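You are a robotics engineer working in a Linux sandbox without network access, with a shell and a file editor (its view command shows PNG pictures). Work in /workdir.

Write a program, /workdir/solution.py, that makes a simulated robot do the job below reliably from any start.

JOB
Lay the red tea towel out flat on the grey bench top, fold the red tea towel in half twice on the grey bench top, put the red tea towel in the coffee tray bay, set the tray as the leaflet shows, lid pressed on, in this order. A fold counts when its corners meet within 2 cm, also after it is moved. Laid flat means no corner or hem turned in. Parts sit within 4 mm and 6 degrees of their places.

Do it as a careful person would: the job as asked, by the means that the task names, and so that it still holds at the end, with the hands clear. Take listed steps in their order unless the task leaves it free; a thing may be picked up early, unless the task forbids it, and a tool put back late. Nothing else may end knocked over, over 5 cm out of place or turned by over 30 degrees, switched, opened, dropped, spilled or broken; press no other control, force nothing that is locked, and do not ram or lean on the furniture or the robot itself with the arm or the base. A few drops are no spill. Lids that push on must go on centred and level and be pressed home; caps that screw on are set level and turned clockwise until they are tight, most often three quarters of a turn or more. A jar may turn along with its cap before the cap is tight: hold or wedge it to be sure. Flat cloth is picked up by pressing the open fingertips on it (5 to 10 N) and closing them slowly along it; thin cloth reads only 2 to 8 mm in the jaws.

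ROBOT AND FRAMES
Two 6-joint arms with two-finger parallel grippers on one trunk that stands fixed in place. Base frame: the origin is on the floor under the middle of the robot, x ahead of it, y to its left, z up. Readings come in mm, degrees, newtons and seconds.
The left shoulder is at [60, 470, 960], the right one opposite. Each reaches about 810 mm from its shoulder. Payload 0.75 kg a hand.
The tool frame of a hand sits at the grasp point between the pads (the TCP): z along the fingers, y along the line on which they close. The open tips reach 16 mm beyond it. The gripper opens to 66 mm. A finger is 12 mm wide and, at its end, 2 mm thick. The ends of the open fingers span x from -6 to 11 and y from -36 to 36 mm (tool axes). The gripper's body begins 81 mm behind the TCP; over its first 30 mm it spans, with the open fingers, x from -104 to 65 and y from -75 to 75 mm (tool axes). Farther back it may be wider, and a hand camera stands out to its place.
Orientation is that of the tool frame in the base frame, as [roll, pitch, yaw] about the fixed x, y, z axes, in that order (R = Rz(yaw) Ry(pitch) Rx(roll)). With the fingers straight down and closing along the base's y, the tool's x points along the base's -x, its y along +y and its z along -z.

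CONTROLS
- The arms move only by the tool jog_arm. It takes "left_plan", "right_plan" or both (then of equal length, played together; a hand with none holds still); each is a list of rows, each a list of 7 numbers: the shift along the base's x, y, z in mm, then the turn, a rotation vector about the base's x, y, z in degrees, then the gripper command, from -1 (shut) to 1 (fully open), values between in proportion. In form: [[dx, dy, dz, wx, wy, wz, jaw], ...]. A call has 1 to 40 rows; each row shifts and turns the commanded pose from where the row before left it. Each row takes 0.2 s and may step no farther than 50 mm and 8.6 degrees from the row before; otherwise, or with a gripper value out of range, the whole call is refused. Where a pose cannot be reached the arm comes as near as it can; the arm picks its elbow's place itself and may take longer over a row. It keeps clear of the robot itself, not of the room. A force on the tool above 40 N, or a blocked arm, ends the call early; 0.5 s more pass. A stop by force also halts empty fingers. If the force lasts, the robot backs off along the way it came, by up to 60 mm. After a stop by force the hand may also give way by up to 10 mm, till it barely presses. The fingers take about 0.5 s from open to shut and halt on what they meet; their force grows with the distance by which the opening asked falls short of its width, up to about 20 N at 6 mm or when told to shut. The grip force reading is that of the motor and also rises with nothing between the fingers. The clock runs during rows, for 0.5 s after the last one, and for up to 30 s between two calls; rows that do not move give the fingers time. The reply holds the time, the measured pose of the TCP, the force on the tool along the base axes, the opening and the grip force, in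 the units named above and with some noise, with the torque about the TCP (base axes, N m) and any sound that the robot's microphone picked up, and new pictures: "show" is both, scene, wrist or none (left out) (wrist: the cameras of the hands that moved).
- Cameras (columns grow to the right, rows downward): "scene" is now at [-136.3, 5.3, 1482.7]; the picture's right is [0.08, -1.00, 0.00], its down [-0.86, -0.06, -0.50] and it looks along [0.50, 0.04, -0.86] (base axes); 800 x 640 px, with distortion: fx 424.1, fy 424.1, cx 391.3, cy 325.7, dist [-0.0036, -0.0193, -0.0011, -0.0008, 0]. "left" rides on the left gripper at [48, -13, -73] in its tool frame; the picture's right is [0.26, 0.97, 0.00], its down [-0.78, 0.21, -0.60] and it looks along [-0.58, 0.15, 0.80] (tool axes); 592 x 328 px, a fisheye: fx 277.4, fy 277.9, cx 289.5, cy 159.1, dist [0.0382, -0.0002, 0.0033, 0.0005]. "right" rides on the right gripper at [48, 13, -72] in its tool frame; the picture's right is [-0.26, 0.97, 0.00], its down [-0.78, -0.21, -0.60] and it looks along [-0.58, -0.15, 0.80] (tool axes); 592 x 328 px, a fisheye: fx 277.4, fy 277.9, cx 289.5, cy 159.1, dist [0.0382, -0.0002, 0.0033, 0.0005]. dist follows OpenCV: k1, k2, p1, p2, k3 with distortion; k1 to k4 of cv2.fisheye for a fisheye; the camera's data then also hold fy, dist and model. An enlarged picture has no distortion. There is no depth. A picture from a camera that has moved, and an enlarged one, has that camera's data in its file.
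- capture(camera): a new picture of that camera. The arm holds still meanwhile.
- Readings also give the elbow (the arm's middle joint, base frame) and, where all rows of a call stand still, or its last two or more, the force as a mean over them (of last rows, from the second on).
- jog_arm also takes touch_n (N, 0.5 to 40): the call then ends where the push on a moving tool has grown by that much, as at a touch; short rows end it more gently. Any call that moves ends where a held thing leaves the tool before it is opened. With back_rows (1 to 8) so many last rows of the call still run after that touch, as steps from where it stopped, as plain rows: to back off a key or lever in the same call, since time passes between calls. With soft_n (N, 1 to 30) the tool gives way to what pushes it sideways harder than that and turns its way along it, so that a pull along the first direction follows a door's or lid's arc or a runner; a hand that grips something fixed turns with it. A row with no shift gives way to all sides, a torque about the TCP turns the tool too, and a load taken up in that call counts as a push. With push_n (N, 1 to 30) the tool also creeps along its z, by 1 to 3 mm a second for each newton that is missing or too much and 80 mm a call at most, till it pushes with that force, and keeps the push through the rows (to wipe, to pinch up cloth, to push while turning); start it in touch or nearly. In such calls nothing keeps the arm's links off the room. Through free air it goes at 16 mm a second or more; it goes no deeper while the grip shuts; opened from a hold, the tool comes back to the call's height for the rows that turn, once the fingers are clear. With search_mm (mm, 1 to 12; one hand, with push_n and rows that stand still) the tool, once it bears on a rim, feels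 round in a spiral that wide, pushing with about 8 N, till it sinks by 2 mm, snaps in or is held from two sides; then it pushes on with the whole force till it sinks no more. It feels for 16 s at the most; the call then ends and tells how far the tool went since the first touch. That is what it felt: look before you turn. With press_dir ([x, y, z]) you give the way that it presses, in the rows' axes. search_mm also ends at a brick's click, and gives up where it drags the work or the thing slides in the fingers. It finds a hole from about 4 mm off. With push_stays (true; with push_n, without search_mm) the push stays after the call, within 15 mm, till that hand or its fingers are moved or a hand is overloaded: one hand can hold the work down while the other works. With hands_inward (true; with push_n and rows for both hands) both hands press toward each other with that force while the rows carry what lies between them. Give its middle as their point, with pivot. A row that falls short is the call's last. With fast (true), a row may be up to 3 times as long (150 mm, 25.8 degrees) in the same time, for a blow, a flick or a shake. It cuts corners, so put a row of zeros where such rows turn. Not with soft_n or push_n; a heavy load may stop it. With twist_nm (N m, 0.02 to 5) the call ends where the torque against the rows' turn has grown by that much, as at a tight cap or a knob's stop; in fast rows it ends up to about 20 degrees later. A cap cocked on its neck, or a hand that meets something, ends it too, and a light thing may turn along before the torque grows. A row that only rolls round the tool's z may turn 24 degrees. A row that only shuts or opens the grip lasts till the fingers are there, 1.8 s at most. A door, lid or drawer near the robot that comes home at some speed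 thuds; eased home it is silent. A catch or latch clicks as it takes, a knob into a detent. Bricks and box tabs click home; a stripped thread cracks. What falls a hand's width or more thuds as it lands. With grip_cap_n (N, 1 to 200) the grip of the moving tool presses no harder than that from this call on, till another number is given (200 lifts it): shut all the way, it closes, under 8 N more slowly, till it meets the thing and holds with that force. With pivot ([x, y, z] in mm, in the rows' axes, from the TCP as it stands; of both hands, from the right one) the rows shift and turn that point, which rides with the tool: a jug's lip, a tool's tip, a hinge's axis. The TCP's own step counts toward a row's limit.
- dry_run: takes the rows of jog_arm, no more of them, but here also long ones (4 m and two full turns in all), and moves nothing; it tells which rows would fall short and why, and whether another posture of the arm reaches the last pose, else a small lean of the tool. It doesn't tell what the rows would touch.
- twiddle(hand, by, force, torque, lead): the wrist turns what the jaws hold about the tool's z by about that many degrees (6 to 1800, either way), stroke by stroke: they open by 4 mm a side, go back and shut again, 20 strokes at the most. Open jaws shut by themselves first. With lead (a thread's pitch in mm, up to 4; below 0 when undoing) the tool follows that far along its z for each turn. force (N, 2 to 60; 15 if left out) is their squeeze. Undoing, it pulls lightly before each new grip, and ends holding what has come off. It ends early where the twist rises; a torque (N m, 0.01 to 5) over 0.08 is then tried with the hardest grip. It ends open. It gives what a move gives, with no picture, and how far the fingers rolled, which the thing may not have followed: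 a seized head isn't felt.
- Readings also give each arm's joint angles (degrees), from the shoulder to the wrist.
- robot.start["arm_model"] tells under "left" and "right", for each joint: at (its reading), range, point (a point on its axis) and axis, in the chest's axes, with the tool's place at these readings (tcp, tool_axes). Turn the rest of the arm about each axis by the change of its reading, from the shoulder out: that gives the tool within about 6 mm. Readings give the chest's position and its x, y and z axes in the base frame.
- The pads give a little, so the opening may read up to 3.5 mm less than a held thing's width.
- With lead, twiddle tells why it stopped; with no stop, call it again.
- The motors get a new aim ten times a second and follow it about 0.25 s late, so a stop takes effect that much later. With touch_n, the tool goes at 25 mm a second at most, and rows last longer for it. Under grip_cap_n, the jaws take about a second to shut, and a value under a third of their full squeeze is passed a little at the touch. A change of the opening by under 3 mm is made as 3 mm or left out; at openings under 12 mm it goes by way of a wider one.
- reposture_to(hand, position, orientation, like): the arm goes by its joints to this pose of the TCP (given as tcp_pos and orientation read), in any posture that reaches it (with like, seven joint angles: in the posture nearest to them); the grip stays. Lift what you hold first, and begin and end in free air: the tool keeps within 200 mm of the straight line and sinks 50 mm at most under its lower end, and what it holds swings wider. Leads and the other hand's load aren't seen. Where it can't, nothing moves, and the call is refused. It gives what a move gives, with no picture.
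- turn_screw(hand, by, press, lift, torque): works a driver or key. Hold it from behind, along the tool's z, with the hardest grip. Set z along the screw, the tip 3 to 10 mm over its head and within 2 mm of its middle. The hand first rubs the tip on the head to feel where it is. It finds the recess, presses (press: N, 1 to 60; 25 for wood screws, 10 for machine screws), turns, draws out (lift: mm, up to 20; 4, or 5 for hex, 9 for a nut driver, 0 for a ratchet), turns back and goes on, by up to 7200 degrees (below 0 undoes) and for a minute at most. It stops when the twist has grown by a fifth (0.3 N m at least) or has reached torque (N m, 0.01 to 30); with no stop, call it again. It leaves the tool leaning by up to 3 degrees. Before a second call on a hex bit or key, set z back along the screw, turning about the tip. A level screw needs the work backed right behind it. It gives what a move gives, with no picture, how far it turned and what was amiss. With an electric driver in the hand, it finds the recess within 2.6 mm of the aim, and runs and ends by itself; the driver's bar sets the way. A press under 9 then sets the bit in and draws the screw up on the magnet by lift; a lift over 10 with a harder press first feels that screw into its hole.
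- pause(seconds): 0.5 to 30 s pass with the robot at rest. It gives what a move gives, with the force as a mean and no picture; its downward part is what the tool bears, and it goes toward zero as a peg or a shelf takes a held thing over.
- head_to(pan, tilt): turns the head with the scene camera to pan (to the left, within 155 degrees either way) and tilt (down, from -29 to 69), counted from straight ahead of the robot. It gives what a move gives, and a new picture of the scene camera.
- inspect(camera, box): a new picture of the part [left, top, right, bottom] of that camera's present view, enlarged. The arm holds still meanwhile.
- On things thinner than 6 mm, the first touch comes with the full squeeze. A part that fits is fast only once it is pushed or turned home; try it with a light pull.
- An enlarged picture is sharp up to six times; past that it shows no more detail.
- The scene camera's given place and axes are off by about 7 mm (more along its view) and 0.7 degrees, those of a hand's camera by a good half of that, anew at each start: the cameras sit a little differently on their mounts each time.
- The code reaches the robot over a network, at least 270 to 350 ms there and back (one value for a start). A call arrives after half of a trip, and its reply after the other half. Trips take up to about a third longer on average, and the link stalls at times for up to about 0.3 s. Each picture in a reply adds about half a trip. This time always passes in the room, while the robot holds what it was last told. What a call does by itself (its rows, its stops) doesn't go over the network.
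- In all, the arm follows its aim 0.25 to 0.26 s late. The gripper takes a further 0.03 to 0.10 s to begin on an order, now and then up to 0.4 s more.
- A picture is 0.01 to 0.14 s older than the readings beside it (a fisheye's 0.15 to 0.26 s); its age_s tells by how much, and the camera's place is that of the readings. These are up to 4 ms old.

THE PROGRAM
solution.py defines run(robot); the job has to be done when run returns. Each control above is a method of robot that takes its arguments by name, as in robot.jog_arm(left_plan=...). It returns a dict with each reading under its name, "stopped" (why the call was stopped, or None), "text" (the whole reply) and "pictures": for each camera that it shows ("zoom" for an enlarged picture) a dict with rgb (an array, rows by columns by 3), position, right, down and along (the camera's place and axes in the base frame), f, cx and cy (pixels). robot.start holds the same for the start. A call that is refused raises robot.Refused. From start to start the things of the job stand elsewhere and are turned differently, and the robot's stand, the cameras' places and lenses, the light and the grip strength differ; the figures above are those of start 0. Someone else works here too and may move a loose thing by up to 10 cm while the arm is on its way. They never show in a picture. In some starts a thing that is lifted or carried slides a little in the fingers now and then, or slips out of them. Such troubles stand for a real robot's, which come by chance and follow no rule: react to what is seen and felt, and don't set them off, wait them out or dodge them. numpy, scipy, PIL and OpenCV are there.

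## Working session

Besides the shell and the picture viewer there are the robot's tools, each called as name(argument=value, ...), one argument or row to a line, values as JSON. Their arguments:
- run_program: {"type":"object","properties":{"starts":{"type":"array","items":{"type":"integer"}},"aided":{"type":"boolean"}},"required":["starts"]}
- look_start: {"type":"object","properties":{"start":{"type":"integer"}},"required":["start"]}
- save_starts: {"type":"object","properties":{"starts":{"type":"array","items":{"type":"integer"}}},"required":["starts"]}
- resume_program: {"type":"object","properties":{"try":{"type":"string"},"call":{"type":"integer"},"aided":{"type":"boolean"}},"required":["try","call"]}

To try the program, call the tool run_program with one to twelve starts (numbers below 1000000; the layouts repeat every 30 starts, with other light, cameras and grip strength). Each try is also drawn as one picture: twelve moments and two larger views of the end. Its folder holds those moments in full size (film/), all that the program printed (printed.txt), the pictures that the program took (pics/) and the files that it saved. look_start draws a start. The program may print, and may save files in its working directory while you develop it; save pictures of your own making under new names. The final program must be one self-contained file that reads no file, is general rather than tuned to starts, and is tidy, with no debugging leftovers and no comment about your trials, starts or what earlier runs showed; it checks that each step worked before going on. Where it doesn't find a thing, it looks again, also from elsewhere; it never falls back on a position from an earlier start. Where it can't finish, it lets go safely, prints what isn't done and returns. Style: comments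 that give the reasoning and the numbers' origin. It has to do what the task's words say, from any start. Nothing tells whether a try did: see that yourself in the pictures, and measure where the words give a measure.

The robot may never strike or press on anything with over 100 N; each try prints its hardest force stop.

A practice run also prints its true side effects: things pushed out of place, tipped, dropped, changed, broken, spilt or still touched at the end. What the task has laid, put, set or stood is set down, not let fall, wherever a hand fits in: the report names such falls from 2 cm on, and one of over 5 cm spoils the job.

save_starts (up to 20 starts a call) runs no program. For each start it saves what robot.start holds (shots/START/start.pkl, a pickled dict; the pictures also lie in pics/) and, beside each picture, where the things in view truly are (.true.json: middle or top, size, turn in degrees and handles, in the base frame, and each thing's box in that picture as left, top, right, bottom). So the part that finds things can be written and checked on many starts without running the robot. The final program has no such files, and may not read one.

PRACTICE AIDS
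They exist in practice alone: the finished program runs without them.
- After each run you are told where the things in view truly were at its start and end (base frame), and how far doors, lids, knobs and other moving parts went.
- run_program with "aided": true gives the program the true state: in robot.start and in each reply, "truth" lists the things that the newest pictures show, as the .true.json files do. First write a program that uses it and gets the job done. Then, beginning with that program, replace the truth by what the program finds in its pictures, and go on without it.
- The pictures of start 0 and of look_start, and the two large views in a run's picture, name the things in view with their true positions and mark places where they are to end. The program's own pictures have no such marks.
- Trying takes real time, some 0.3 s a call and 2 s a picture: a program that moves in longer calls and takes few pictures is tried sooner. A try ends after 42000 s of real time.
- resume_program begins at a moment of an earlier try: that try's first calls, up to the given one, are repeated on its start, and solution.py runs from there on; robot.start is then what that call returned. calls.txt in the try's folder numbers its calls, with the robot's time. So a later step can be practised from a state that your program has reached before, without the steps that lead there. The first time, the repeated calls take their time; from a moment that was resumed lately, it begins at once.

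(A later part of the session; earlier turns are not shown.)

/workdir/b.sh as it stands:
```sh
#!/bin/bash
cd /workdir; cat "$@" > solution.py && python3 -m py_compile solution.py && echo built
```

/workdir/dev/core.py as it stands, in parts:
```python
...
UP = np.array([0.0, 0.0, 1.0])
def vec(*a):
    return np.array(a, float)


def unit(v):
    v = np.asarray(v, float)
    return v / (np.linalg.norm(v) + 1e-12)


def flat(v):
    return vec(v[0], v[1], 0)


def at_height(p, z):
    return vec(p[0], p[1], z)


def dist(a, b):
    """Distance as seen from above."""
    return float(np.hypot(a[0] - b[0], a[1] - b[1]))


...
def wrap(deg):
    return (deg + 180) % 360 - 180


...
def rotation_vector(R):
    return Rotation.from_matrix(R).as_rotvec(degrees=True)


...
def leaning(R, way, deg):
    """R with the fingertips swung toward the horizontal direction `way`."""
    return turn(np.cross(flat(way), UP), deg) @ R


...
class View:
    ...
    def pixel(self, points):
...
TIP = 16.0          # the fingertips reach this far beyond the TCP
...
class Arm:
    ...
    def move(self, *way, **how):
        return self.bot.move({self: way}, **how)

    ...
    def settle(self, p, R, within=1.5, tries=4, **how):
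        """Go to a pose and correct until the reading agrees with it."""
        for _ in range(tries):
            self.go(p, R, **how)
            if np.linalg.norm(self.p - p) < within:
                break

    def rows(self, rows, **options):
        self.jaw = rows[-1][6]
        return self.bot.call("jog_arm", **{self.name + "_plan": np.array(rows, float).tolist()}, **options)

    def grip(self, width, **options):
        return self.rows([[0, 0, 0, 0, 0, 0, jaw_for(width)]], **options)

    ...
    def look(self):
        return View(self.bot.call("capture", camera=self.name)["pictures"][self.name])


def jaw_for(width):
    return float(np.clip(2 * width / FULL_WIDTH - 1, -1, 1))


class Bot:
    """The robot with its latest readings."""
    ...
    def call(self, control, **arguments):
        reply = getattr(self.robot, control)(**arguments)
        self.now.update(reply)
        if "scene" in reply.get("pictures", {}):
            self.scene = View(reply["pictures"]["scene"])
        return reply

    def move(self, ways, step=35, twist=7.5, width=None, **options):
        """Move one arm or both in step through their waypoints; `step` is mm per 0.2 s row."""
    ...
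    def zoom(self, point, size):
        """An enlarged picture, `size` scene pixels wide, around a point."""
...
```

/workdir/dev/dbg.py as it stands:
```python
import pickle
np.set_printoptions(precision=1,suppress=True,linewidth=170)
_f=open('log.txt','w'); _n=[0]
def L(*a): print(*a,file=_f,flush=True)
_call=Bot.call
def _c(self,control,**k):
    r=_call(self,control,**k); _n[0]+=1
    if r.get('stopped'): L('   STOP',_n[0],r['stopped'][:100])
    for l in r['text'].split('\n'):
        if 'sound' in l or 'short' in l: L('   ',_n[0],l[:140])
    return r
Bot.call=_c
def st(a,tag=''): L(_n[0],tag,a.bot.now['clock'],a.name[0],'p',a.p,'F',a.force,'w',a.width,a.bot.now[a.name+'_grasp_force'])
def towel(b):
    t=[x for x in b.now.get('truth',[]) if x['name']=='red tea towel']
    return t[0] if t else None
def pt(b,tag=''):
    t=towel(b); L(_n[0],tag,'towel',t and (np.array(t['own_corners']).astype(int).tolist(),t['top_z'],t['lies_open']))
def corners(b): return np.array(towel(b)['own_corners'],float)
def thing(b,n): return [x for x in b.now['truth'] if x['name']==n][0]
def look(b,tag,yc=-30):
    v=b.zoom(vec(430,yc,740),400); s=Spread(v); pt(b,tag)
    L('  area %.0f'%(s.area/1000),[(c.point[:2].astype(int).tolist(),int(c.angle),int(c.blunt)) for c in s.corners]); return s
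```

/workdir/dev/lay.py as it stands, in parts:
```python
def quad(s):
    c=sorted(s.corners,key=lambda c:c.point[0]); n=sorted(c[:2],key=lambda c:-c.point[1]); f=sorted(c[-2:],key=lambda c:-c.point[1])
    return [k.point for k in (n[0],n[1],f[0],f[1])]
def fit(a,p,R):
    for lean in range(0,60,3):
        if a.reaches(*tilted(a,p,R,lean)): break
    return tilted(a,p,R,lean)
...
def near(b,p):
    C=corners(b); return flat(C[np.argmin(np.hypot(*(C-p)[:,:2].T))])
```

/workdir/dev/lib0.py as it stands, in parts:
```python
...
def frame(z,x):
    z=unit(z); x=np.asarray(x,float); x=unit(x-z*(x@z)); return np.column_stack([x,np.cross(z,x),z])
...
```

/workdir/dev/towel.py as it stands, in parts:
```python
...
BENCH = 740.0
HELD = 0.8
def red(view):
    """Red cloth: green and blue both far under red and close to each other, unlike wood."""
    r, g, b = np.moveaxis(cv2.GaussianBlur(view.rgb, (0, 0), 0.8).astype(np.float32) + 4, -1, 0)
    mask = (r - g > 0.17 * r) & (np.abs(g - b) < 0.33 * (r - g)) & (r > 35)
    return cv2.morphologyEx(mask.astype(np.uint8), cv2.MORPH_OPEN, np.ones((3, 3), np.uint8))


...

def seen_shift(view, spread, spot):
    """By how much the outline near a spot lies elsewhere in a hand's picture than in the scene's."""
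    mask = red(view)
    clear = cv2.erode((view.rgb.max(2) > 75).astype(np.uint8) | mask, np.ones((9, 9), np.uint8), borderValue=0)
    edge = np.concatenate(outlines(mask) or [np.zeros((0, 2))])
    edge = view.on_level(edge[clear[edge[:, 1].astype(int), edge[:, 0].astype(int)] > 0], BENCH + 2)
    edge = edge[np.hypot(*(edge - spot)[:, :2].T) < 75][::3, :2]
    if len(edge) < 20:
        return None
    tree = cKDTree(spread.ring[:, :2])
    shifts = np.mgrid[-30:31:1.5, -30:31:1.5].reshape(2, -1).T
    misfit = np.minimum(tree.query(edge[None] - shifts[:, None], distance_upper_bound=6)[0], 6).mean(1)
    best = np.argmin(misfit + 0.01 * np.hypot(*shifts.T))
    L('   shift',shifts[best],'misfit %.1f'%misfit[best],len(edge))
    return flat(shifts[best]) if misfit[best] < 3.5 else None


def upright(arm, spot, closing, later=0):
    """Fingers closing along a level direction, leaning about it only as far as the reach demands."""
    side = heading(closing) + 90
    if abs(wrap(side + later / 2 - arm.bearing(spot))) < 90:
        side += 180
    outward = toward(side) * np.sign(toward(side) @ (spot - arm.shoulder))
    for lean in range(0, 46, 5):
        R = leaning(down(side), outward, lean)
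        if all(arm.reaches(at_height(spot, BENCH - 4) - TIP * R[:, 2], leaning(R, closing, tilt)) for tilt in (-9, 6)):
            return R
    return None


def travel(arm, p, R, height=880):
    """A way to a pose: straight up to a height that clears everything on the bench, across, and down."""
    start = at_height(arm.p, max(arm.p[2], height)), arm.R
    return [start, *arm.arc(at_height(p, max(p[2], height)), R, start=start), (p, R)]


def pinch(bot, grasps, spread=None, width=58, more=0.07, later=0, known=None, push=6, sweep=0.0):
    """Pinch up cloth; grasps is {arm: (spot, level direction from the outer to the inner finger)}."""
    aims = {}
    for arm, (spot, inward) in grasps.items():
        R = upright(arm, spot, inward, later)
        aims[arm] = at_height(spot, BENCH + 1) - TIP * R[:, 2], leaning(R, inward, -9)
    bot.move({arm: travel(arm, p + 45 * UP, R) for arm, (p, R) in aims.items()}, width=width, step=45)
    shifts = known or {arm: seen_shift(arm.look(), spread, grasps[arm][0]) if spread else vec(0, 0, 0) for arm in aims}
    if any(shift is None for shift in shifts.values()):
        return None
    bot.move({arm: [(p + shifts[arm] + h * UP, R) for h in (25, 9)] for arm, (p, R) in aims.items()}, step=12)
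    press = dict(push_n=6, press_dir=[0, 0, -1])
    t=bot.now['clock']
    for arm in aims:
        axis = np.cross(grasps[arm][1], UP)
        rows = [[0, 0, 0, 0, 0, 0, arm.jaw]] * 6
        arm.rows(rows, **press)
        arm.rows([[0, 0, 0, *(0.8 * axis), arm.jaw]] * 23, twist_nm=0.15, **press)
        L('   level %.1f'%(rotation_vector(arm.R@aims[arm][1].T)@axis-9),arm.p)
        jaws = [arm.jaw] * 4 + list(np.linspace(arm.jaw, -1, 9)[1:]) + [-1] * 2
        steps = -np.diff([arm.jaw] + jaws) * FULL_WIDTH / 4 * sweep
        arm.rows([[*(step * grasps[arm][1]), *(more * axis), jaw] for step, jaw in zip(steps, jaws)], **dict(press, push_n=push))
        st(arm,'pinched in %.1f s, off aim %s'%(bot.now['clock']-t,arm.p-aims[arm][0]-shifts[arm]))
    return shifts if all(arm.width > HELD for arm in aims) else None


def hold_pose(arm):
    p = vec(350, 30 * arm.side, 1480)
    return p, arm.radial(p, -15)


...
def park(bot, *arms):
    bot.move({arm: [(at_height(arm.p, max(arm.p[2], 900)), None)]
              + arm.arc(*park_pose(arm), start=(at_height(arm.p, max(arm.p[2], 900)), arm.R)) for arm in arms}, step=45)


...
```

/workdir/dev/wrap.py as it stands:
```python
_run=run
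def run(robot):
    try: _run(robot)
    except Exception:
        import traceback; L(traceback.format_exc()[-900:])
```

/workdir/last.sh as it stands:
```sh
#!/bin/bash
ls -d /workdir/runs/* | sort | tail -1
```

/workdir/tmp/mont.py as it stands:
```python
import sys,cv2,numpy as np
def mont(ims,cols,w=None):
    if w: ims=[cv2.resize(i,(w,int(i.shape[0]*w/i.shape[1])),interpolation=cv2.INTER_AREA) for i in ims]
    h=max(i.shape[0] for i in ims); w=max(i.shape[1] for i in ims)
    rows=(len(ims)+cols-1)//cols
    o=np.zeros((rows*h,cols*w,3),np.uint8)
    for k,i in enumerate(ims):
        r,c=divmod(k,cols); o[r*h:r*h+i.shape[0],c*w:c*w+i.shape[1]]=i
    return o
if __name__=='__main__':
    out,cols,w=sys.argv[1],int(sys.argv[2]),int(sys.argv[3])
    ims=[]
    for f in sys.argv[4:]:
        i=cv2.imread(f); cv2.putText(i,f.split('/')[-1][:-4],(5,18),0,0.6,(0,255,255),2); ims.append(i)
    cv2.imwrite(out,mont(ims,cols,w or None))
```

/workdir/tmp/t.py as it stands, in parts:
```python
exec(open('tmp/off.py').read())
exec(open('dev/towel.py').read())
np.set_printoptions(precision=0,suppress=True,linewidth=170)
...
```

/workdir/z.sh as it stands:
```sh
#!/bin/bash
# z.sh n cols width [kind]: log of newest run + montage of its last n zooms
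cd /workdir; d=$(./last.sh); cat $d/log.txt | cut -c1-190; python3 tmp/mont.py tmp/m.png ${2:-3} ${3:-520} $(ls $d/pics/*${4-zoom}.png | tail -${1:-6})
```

```bash
cd /workdir && ./z.sh 6
```

```text
8 start towel ([[274, 175, 741], [269, -213, 741], [561, -224, 741], [565, 167, 741]], 748.0, 0.98)
  area 119 [([565, 169], 92, 2), ([266, 179], 88, 2), ([262, -218], 92, 2), ([559, -229], 94, 3)]
call 8
   shift [  6.  -10.5] misfit 1.0 92
   shift [  3. -12.] misfit 1.3 60
   STOP 14 stopped in row 19 (left hand): the torque grew by the amount asked; the commanded pose is now the me
   level 3.5 [571.2 140.  761.1]
15 pinched in 10.7 s, off aim [-3.6 -0.9  4.1] 261.6 l p [558.7 142.1 760.6] F [ 8.8 -2.9  8.2] w 4.9 4.7
   STOP 17 stopped in row 19 (right hand): the torque grew by the amount asked; the commanded pose is now the m
   level 4.4 [284.  148.4 755.1]
18 pinched in 20.9 s, off aim [23.4 17.3  0.1] 271.8 r p [301.3 156.7 755. ] F [-4.9 -7.7  7.6] w 2.4 26.9
19  towel ([[301, 185, 742], [262, -203, 741], [557, -213, 741], [566, 170, 741]], 760.0, 0.96)
call 19
[ 6.8 24.6  0. ] [-27.3  18.3   0. ]
20  277.8 l p [ 554.2  154.2 1144.9] F [ 4.3 -3.3 -0.8] w 0.0 21.8
20  277.8 r p [ 291.2  140.7 1130.3] F [0.8 2.  1.6] w 2.4 26.5
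22  towel ([[290, 171, 1124], [296, 188, 792], [359, 0, 741], [347, 203, 870]], 1141.0, 0.15)
23  286.2 l p [546.9 -90.9 922.7] F [-8.4  8.3 -0.1] w 0.0 20.6
23  286.2 r p [289.1 -89.3 921.6] F [ 3.1  5.3 -0.6] w 2.4 26.8
24  towel ([[288, -58, 909], [281, 120, 741], [360, 2, 741], [336, 78, 771]], 926.0, 0.22)
call 24
    25 left hand out of reach, approached as far as the arm can: row 12 (row 12: the arm would meet the other arm; short by 8.0 mm and 1.0 degrees)
    25 right hand out of reach, approached as far as the arm can: row 12 (row 12: the arm would meet the other arm; short by 5.0 mm and 0.0 degrees
   STOP 26 stopped in row 2 (left hand): the arm was blocked (hand on the other arm); the commanded pose is now
26  291.1 l p [ 418.5 -119.3  880.7] F [-3.5  7.  -0.7] w 0.0 21.0
26  291.1 r p [301.1 -40.1 901.6] F [ 2.9  4.4 -0.6] w 2.4 27.0
27  towel ([[300, -9, 889], [281, 119, 741], [360, 2, 741], [338, 75, 770]], 906.0, 0.21)
32  towel ([[317, 18, 748], [281, 119, 741], [360, 2, 741], [339, 72, 769]], 784.0, 0.23)
call 32
```

View /workdir/tmp/m.png

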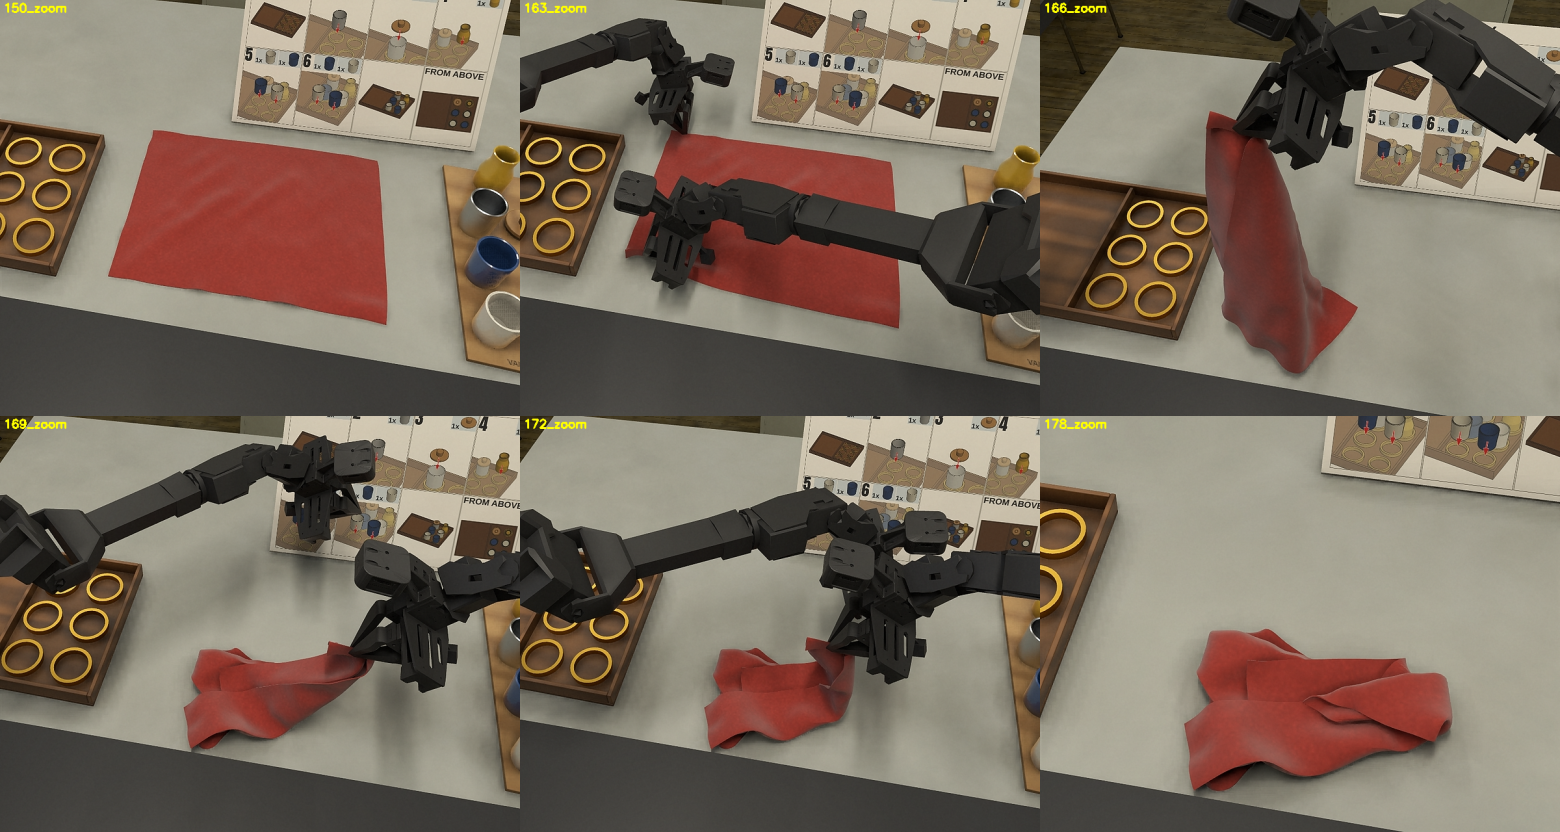

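```bash
cd /workdir
python3 - <<'E'
s=open('dev/towel.py').read()
a=s.index('def seen_shift('); b=s.index('def upright(')
s=s[:a]+s[b:]
a=s.index('def pinch('); b=s.index('def hold_pose(')
s=s[:a]+s[b:]
open('dev/towel.py','w').write(s)
E
cat > dev/pinch.py <<'E'
PRESS = dict(push_n=6, press_dir=[0, 0, -1])


class Hem:
    """Where to pinch a hem: `along` mm from its corner, the inner finger `depth` mm onto the cloth."""

    def __init__(self, corner, leg, other_leg, along=20, depth=33):
        self.corner, self.leg, self.other_leg = flat(corner), unit(flat(leg)), unit(flat(other_leg))
        self.inward = np.cross(UP, self.leg) * np.sign(np.cross(UP, self.leg) @ self.other_leg)
        self.width = depth + 14
        self.offset = along * self.leg + (depth - self.width / 2) * self.inward

    def seen(self, view, level, reach):
        """The corner as a hand's picture shows it; `level` maps bench points into that hand's frame."""
        a, b = np.mgrid[-70:71, -70:71]
        wedge = self.corner + a[..., None] * self.leg + b[..., None] * self.other_leg
        uv = view.pixel(level(wedge)).astype(np.float32)
        cloth = red(view)
        light = view.rgb.max(2)
        bare = (light > 0.4 * np.percentile(light, 90)) & (cloth == 0)
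        votes = cloth.astype(np.float32) - cv2.erode(bare.astype(np.uint8), np.ones((3, 3), np.uint8))
        votes = cv2.remap(votes, uv[..., 0], uv[..., 1], cv2.INTER_LINEAR)
        gain = votes[::-1, ::-1].cumsum(0).cumsum(1)[::-1, ::-1] - 0.1 * (a * a + b * b)
        best = np.unravel_index(np.argmax(np.where(np.maximum(abs(a), abs(b)) <= reach, gain, -np.inf)), a.shape)
        im=np.dstack([np.clip(-votes,0,1)*200,np.clip(-votes,0,1)*200,abs(votes)*200]).astype(np.uint8); im[best[0]]=im[:,best[1]]=(0,255,0); dbg(im)
        return wedge[best]


def tips(arm):
    return arm.p + TIP * arm.R[:, 2]


def still(arm, n):
    return [[0, 0, 0, 0, 0, 0, arm.jaw]] * n


def level_fingers(arm, inward):
    """Roll the pressed hand from its inner finger over until the outer one touches too."""
    arm.rows(still(arm, 6), **PRESS)
    arm.rows([[0, 0, 0, *(0.8 * np.cross(inward, UP)), arm.jaw]] * 23, twist_nm=0.15, **PRESS)


def close_on_cloth(arm, inward, sweep=1.0):
    """Close slowly under pressure. The hand follows so that the inner finger keeps its place."""
    widths = np.append(np.linspace(arm.width, 12, 7), [0, 0, 0])
    arm.rows(still(arm, 8) + [[*(sweep * less / 2 * inward), *(0.07 * np.cross(inward, UP)), jaw_for(width)]
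                              for less, width in zip(-np.diff(widths), widths[1:])], **PRESS)
    arm.grip(0)


def holding(arm):
    return arm.width > HELD


def pinch(bot, hems, later=0):
    """Pinch hems, {arm: Hem}, and raise them a little. Returns each corner's offset from its fingertips."""
    Rs = {arm: upright(arm, hem.corner + hem.offset, hem.inward, later) for arm, hem in hems.items()}
    def over(arm, height, tilt=0):
        R = leaning(Rs[arm], hems[arm].inward, tilt)
        return at_height(hems[arm].corner + hems[arm].offset, height) - TIP * R[:, 2], R
    bot.move({arm: travel(arm, *over(arm, BENCH + 40, -9)) for arm in hems}, width=max(h.width for h in hems.values()), step=45)
    offsets = {}
    for arm, hem in hems.items():
        c0=hem.corner; t=bot.now['clock']
        hem.corner = hem.seen(arm.look(), lambda p: at_level(p, BENCH + 2), 30); L('   coarse',hem.corner-c0)
        arm.move(over(arm, BENCH + 25, -9), over(arm, BENCH + 10, -9), step=12)
        level_fingers(arm, hem.inward); L('   level %.1f'%(rotation_vector(arm.R@Rs[arm].T)@np.cross(hem.inward,UP)),tips(arm))
        Rs[arm], touch = arm.R, tips(arm)[2]
        slope = arm.R[2, 1] * flat(arm.R[:, 1])
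        for attempt in range(3):
            arm.move((arm.p + 20 * UP, None), over(arm, touch + 14), step=12, width=hem.width)
            centre = tips(arm); c0=hem.corner
            hem.corner = hem.seen(arm.look(), lambda p: at_level(p, touch + (p - centre) @ slope), 25); L('   fine',hem.corner-c0)
            arm.settle(*over(arm, touch + 6), step=8); L('   off aim',arm.p-over(arm,touch+6)[0])
            close_on_cloth(arm, hem.inward); st(arm,'closed')
            offsets[arm] = flat(hem.corner - tips(arm))
            arm.go(arm.p + 14 * UP, step=8); st(arm,'raised, %.1f s, corner along %.0f in %.0f'%(bot.now['clock']-t,offsets[arm]@hem.leg,offsets[arm]@hem.inward))
            if holding(arm):
                break
        else:
            return None
    return offsets


def at_level(points, z):
    return np.concatenate([points[..., :2], np.broadcast_to(z, points.shape[:-1])[..., None]], -1)
E
cat >> dev/dbg.py <<'E'
_k=[0]
def dbg(im): _k[0]+=1; cv2.imwrite('dbg%03d.png'%_k[0],im)
E
cat > dev/e.py <<'E'
def run(robot):
    b=Bot(robot); l,r=b.left,b.right; b.call('capture',camera='scene')
    s=look(b,'start'); nl,nr,fl,fr=quad(s); c={l:near(b,fl),r:near(b,nl)}
    off=pinch(b,{l:Hem(fl,fr-fl,nl-fl),r:Hem(nl,nr-nl,fl-nl)}); b.zoom(vec(430,-30,740),400); pt(b); L('call',_n[0])
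    L(off[l],off[r]); off={a:flat(c[a]-a.p) for a in (l,r)}; L(off[l],off[r]); R={a:a.R for a in (l,r)}; half=dist(l.p,r.p)/2+3; X=420
    def go(*pts,**k): b.move({a:[fit(a,vec(X+a.side*half,y,z),R[a]) for y,z in pts] for a in (l,r)},**k)
    go((135,800),(100,950),(100,1145),(150,1145),step=25); st(l); st(r); b.call('pause',seconds=1); b.zoom(vec(400,100,900),400); pt(b)
    if not (holding(l) and holding(r)): return
    go((145,1120),(125,1090),(20,995),(-90,920),step=15); st(l); st(r); b.zoom(vec(400,30,800),400); pt(b); L('call',_n[0])
    C=corners(b); low=C[C[:,2]<760]; T={l:low[np.argmax(low[:,0])]-off[l],r:low[np.argmin(low[:,0])]-off[r]}
    b.move({a:[fit(a,at_height(T[a],z)+vec(0,dy,0),R[a]) for dy,z in ((-130,900),(-50,850),(-5,810))] for a in (l,r)},step=15)
    b.move({a:[fit(a,at_height(T[a],778),R[a])] for a in (l,r)},step=10); st(l); st(r); b.zoom(vec(400,30,800),400); pt(b)
    b.move({a:[(a.p,None)] for a in (l,r)},width=50); b.call('pause',seconds=0.5)
    b.move({a:[(a.p+vec(10*a.side,0,40),None)] for a in (l,r)},step=12); park(b,l,r)
    b.zoom(vec(400,30,740),250); pt(b); L('call',_n[0])
E
cat > be.sh <<'E'
#!/bin/bash
cd /workdir; ./b.sh dev/core.py dev/towel.py dev/pinch.py dev/dbg.py dev/lay.py dev/e.py dev/wrap.py
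E
chmod +x be.sh; ./be.sh
```

```text
built
```

resume_program(
  try="runs/045_start2",
  call=114,
  aided=true,
)

```text
start 2: the program ran to its end; ended at 325 s after 41 calls; force stops 0; side effects: none; picture: runs/046_start2/film.png
truly, at the start (base frame, mm): red tea towel middle [332.0, 327.0, 761.0], its own corners [[353.0, 397.0, 743.0], [428.0, 305.0, 763.0], [341.0, 194.0, 741.0], [248.0, 415.0, 741.0]], 26% lying open; grey bench top top [575.0, 10.0, 740.0], turned -90.0 degrees; coffee tray bay top [395.0, -17.0, 745.0], turned -90.0 degrees; espresso cup middle [280.0, -345.0, 777.0], turned -94.0 degrees; espresso cup middle [364.0, -351.0, 777.0], turned -94.0 degrees; espresso cup middle [275.0, -429.0, 777.0], turned -94.0 degrees; espresso cup middle [345.0, -438.0, 777.0], turned 4.0 degrees; sugar pot middle [448.0, -356.0, 779.0], turned -94.0 degrees; milk flask middle [535.0, -395.0, 786.0], turned 73.0 degrees; sugar pot lid middle [455.0, -427.0, 762.0], turned 178.0 degrees; coffee tray middle [395.0, -100.0, 755.0], turned -90.0 degrees; crockery board middle [397.0, -395.0, 744.0], turned -94.0 degrees; leaflet middle [705.0, -180.0, 873.0], turned -90.0 degrees
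truly, at the end (base frame, mm): red tea towel middle [430.0, 44.0, 745.0], its own corners [[298.0, 117.0, 770.0], [278.0, 116.0, 741.0], [574.0, 146.0, 741.0], [562.0, 145.0, 746.0]], 48% lying open; grey bench top top [575.0, 10.0, 740.0], turned -90.0 degrees; coffee tray bay top [394.0, 513.0, 745.0], turned -91.0 degrees; espresso cup middle [280.0, -345.0, 777.0], turned -94.0 degrees; espresso cup middle [364.0, -351.0, 777.0], turned -94.0 degrees; espresso cup middle [275.0, -429.0, 777.0], turned -94.0 degrees; espresso cup middle [345.0, -438.0, 777.0], turned 4.0 degrees; sugar pot middle [448.0, -356.0, 779.0], turned -94.0 degrees; milk flask middle [535.0, -395.0, 786.0], turned 73.0 degrees; sugar pot lid middle [455.0, -427.0, 762.0], turned 178.0 degrees; coffee tray middle [392.0, 430.0, 755.0], turned -91.0 degrees; crockery board middle [397.0, -395.0, 744.0], turned -94.0 degrees
```

```bash
cd /workdir && d=$(./last.sh); cat $d/log.txt | cut -c1-180; python3 tmp/mont.py tmp/m.png 4 400 $(ls $d/pics/*zoom.png | tail -4) $d/dbg*.png $(ls $d/pics/*left.png | tail -2) $(ls $d/pics/*right.png | tail -2)
```

```text
2 start towel ([[274, 175, 741], [269, -213, 741], [561, -224, 741], [565, 167, 741]], 748.0, 0.98)
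  area 119 [([565, 169], 92, 2), ([266, 179], 88, 2), ([262, -218], 92, 1), ([559, -229], 94, 2)]
   coarse [ 4.9 -9.2  0. ]
   STOP 7 stopped in row 17 (left hand): the torque grew by the amount asked; the commanded pose is now the me
   level 2.7 [565.5 137.  745.5]
   fine [-2.   3.1  0. ]
   off aim [-2.8  0.2 -4.2]
15 closed 270.5 l p [540.3 149.8 760.2] F [0.2 1.6 7.5] w 2.1 3.0
16 raised, 23.5 s, corner along -18 in -29 272.7 l p [531.5 150.9 762.2] F [ 3.2 -2.4 -3.7] w 1.8 26.9
   coarse [ 7.9 -7.3  0. ]
   STOP 20 stopped in row 18 (right hand): the torque grew by the amount asked; the commanded pose is now the m
   level 4.3 [294.3 163.5 741.4]
   fine [1.1 6.  0. ]
   off aim [-0.6 -0.2 -0.1]
26 closed 291.9 r p [293.8 154.6 755.1] F [-4.9 -7.3  7.7] w 2.1 4.0
27 raised, 20.8 s, corner along -15 in -20 293.5 r p [299.1 149.3 756.6] F [ 3.2  7.8 -4.3] w 2.1 4.5
28  towel ([[296, 163, 742], [263, -197, 741], [557, -213, 741], [532, 166, 761]], 767.0, 0.94)
call 28
[28.9 17.8  0. ] [-19.8  14.7   0. ]
[33.9 17.1  0. ] [-25.1  25.7   0. ]
29  299.1 l p [ 542.6  152.8 1143.4] F [10.  -3.6  4.3] w 1.8 27.4
29  299.1 r p [ 307.3  146.6 1156.1] F [-2.  -3.1 -1. ] w 1.8 4.4
31  towel ([[307, 166, 1154], [273, 133, 795], [560, 138, 782], [546, 166, 1134]], 1155.0, 0.18)
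32  307.3 l p [537.3 -90.9 919.6] F [-8.3  8.3  0.6] w 1.8 27.2
32  307.3 r p [301.5 -87.6 914.8] F [ 3.5  4.7 -1.6] w 1.8 5.0
33  towel ([[298, -67, 907], [279, 116, 741], [573, 148, 741], [542, -81, 904]], 919.0, 0.62)
call 33
35  313.9 l p [539.2 129.6 782.8] F [ 1.7 -2.4  1.7] w 1.8 27.1
35  313.9 r p [304.6  90.3 777.6] F [-2.8 -6.5  2.8] w 1.8 3.6
36  towel ([[308, 111, 771], [279, 116, 741], [574, 146, 741], [541, 146, 778]], 781.0, 0.47)
41  towel ([[298, 117, 770], [278, 116, 741], [574, 146, 741], [562, 145, 746]], 770.0, 0.48)
call 41
```

View /workdir/tmp/m.png

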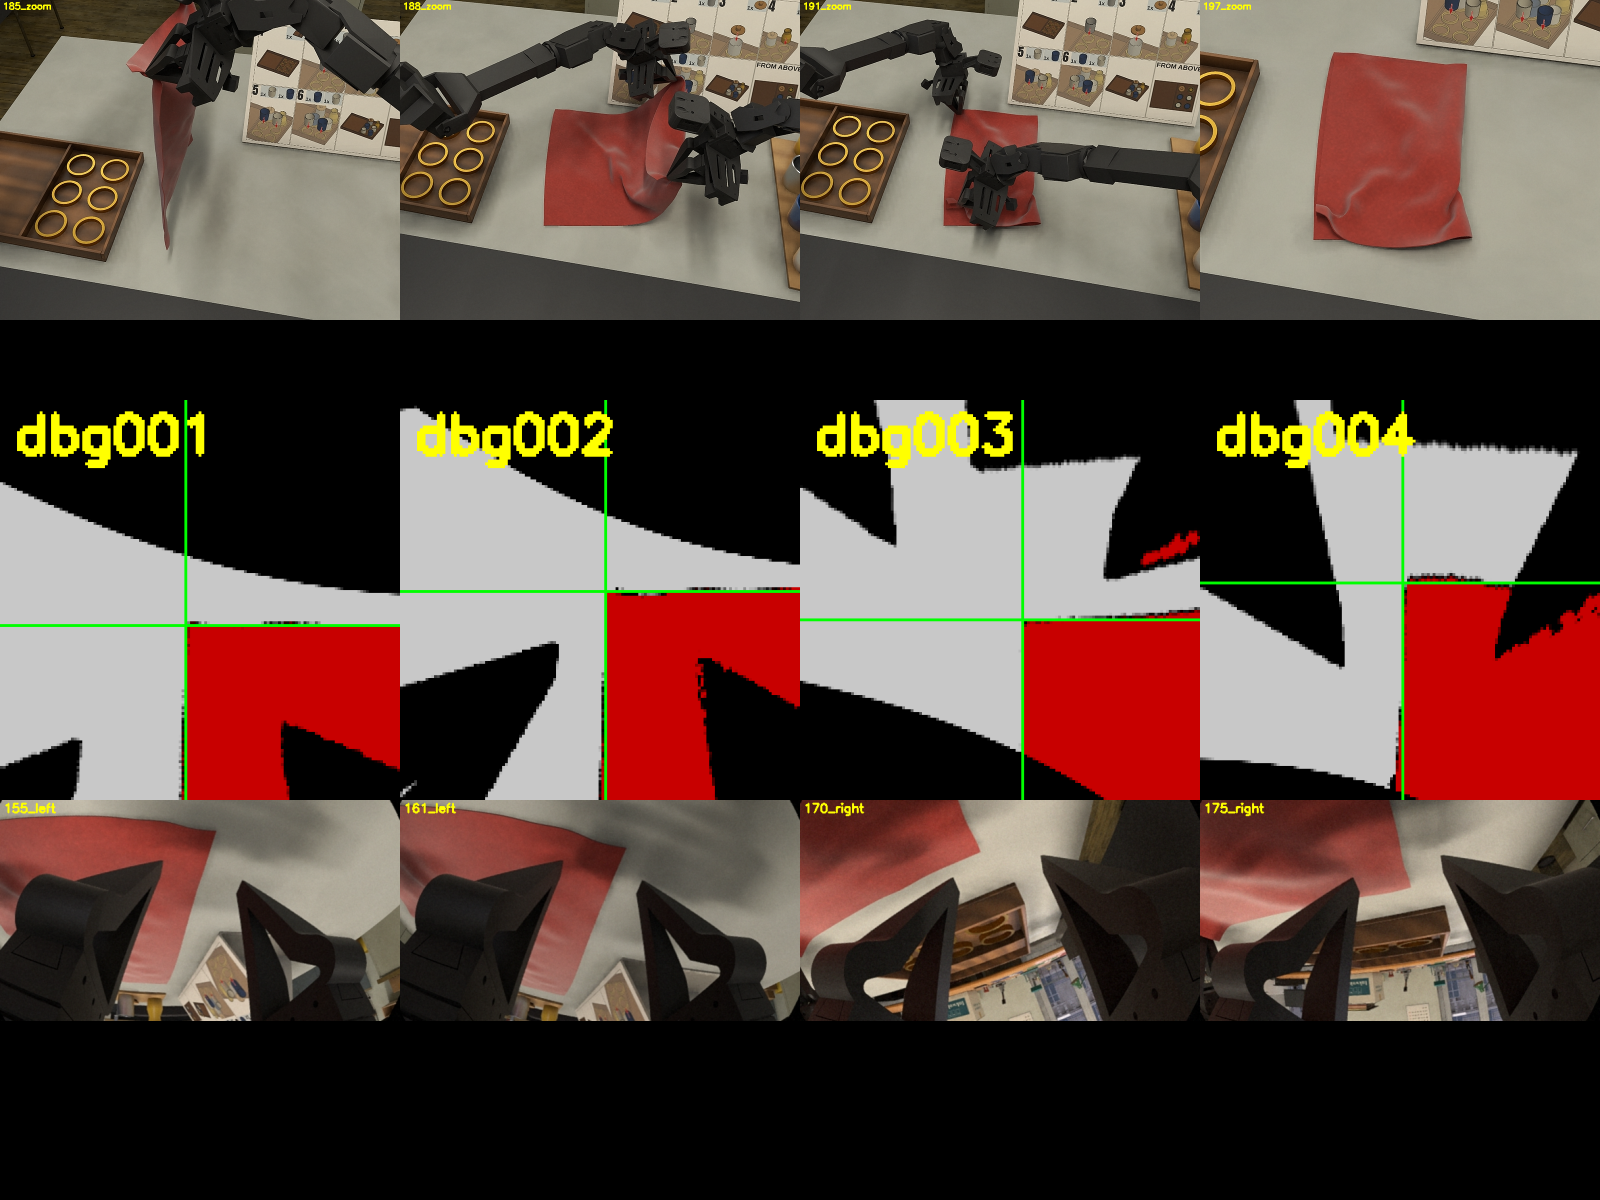

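```bash
cd /workdir
python3 - <<'E'
import cv2,glob
d='runs/046_start2/pics/'
a=cv2.imread(d+'197_zoom.png'); b=cv2.imread(d+'188_zoom.png'); c=cv2.imread(d+'185_zoom.png')
print(a.shape)
cv2.imwrite('tmp/m.png',cv2.hconcat([cv2.resize(x,(600,480)) for x in (c[0:400,100:600],b[100:500,250:750],a[80:560,100:700])]))
E
```

```text
(640, 800, 3)
```

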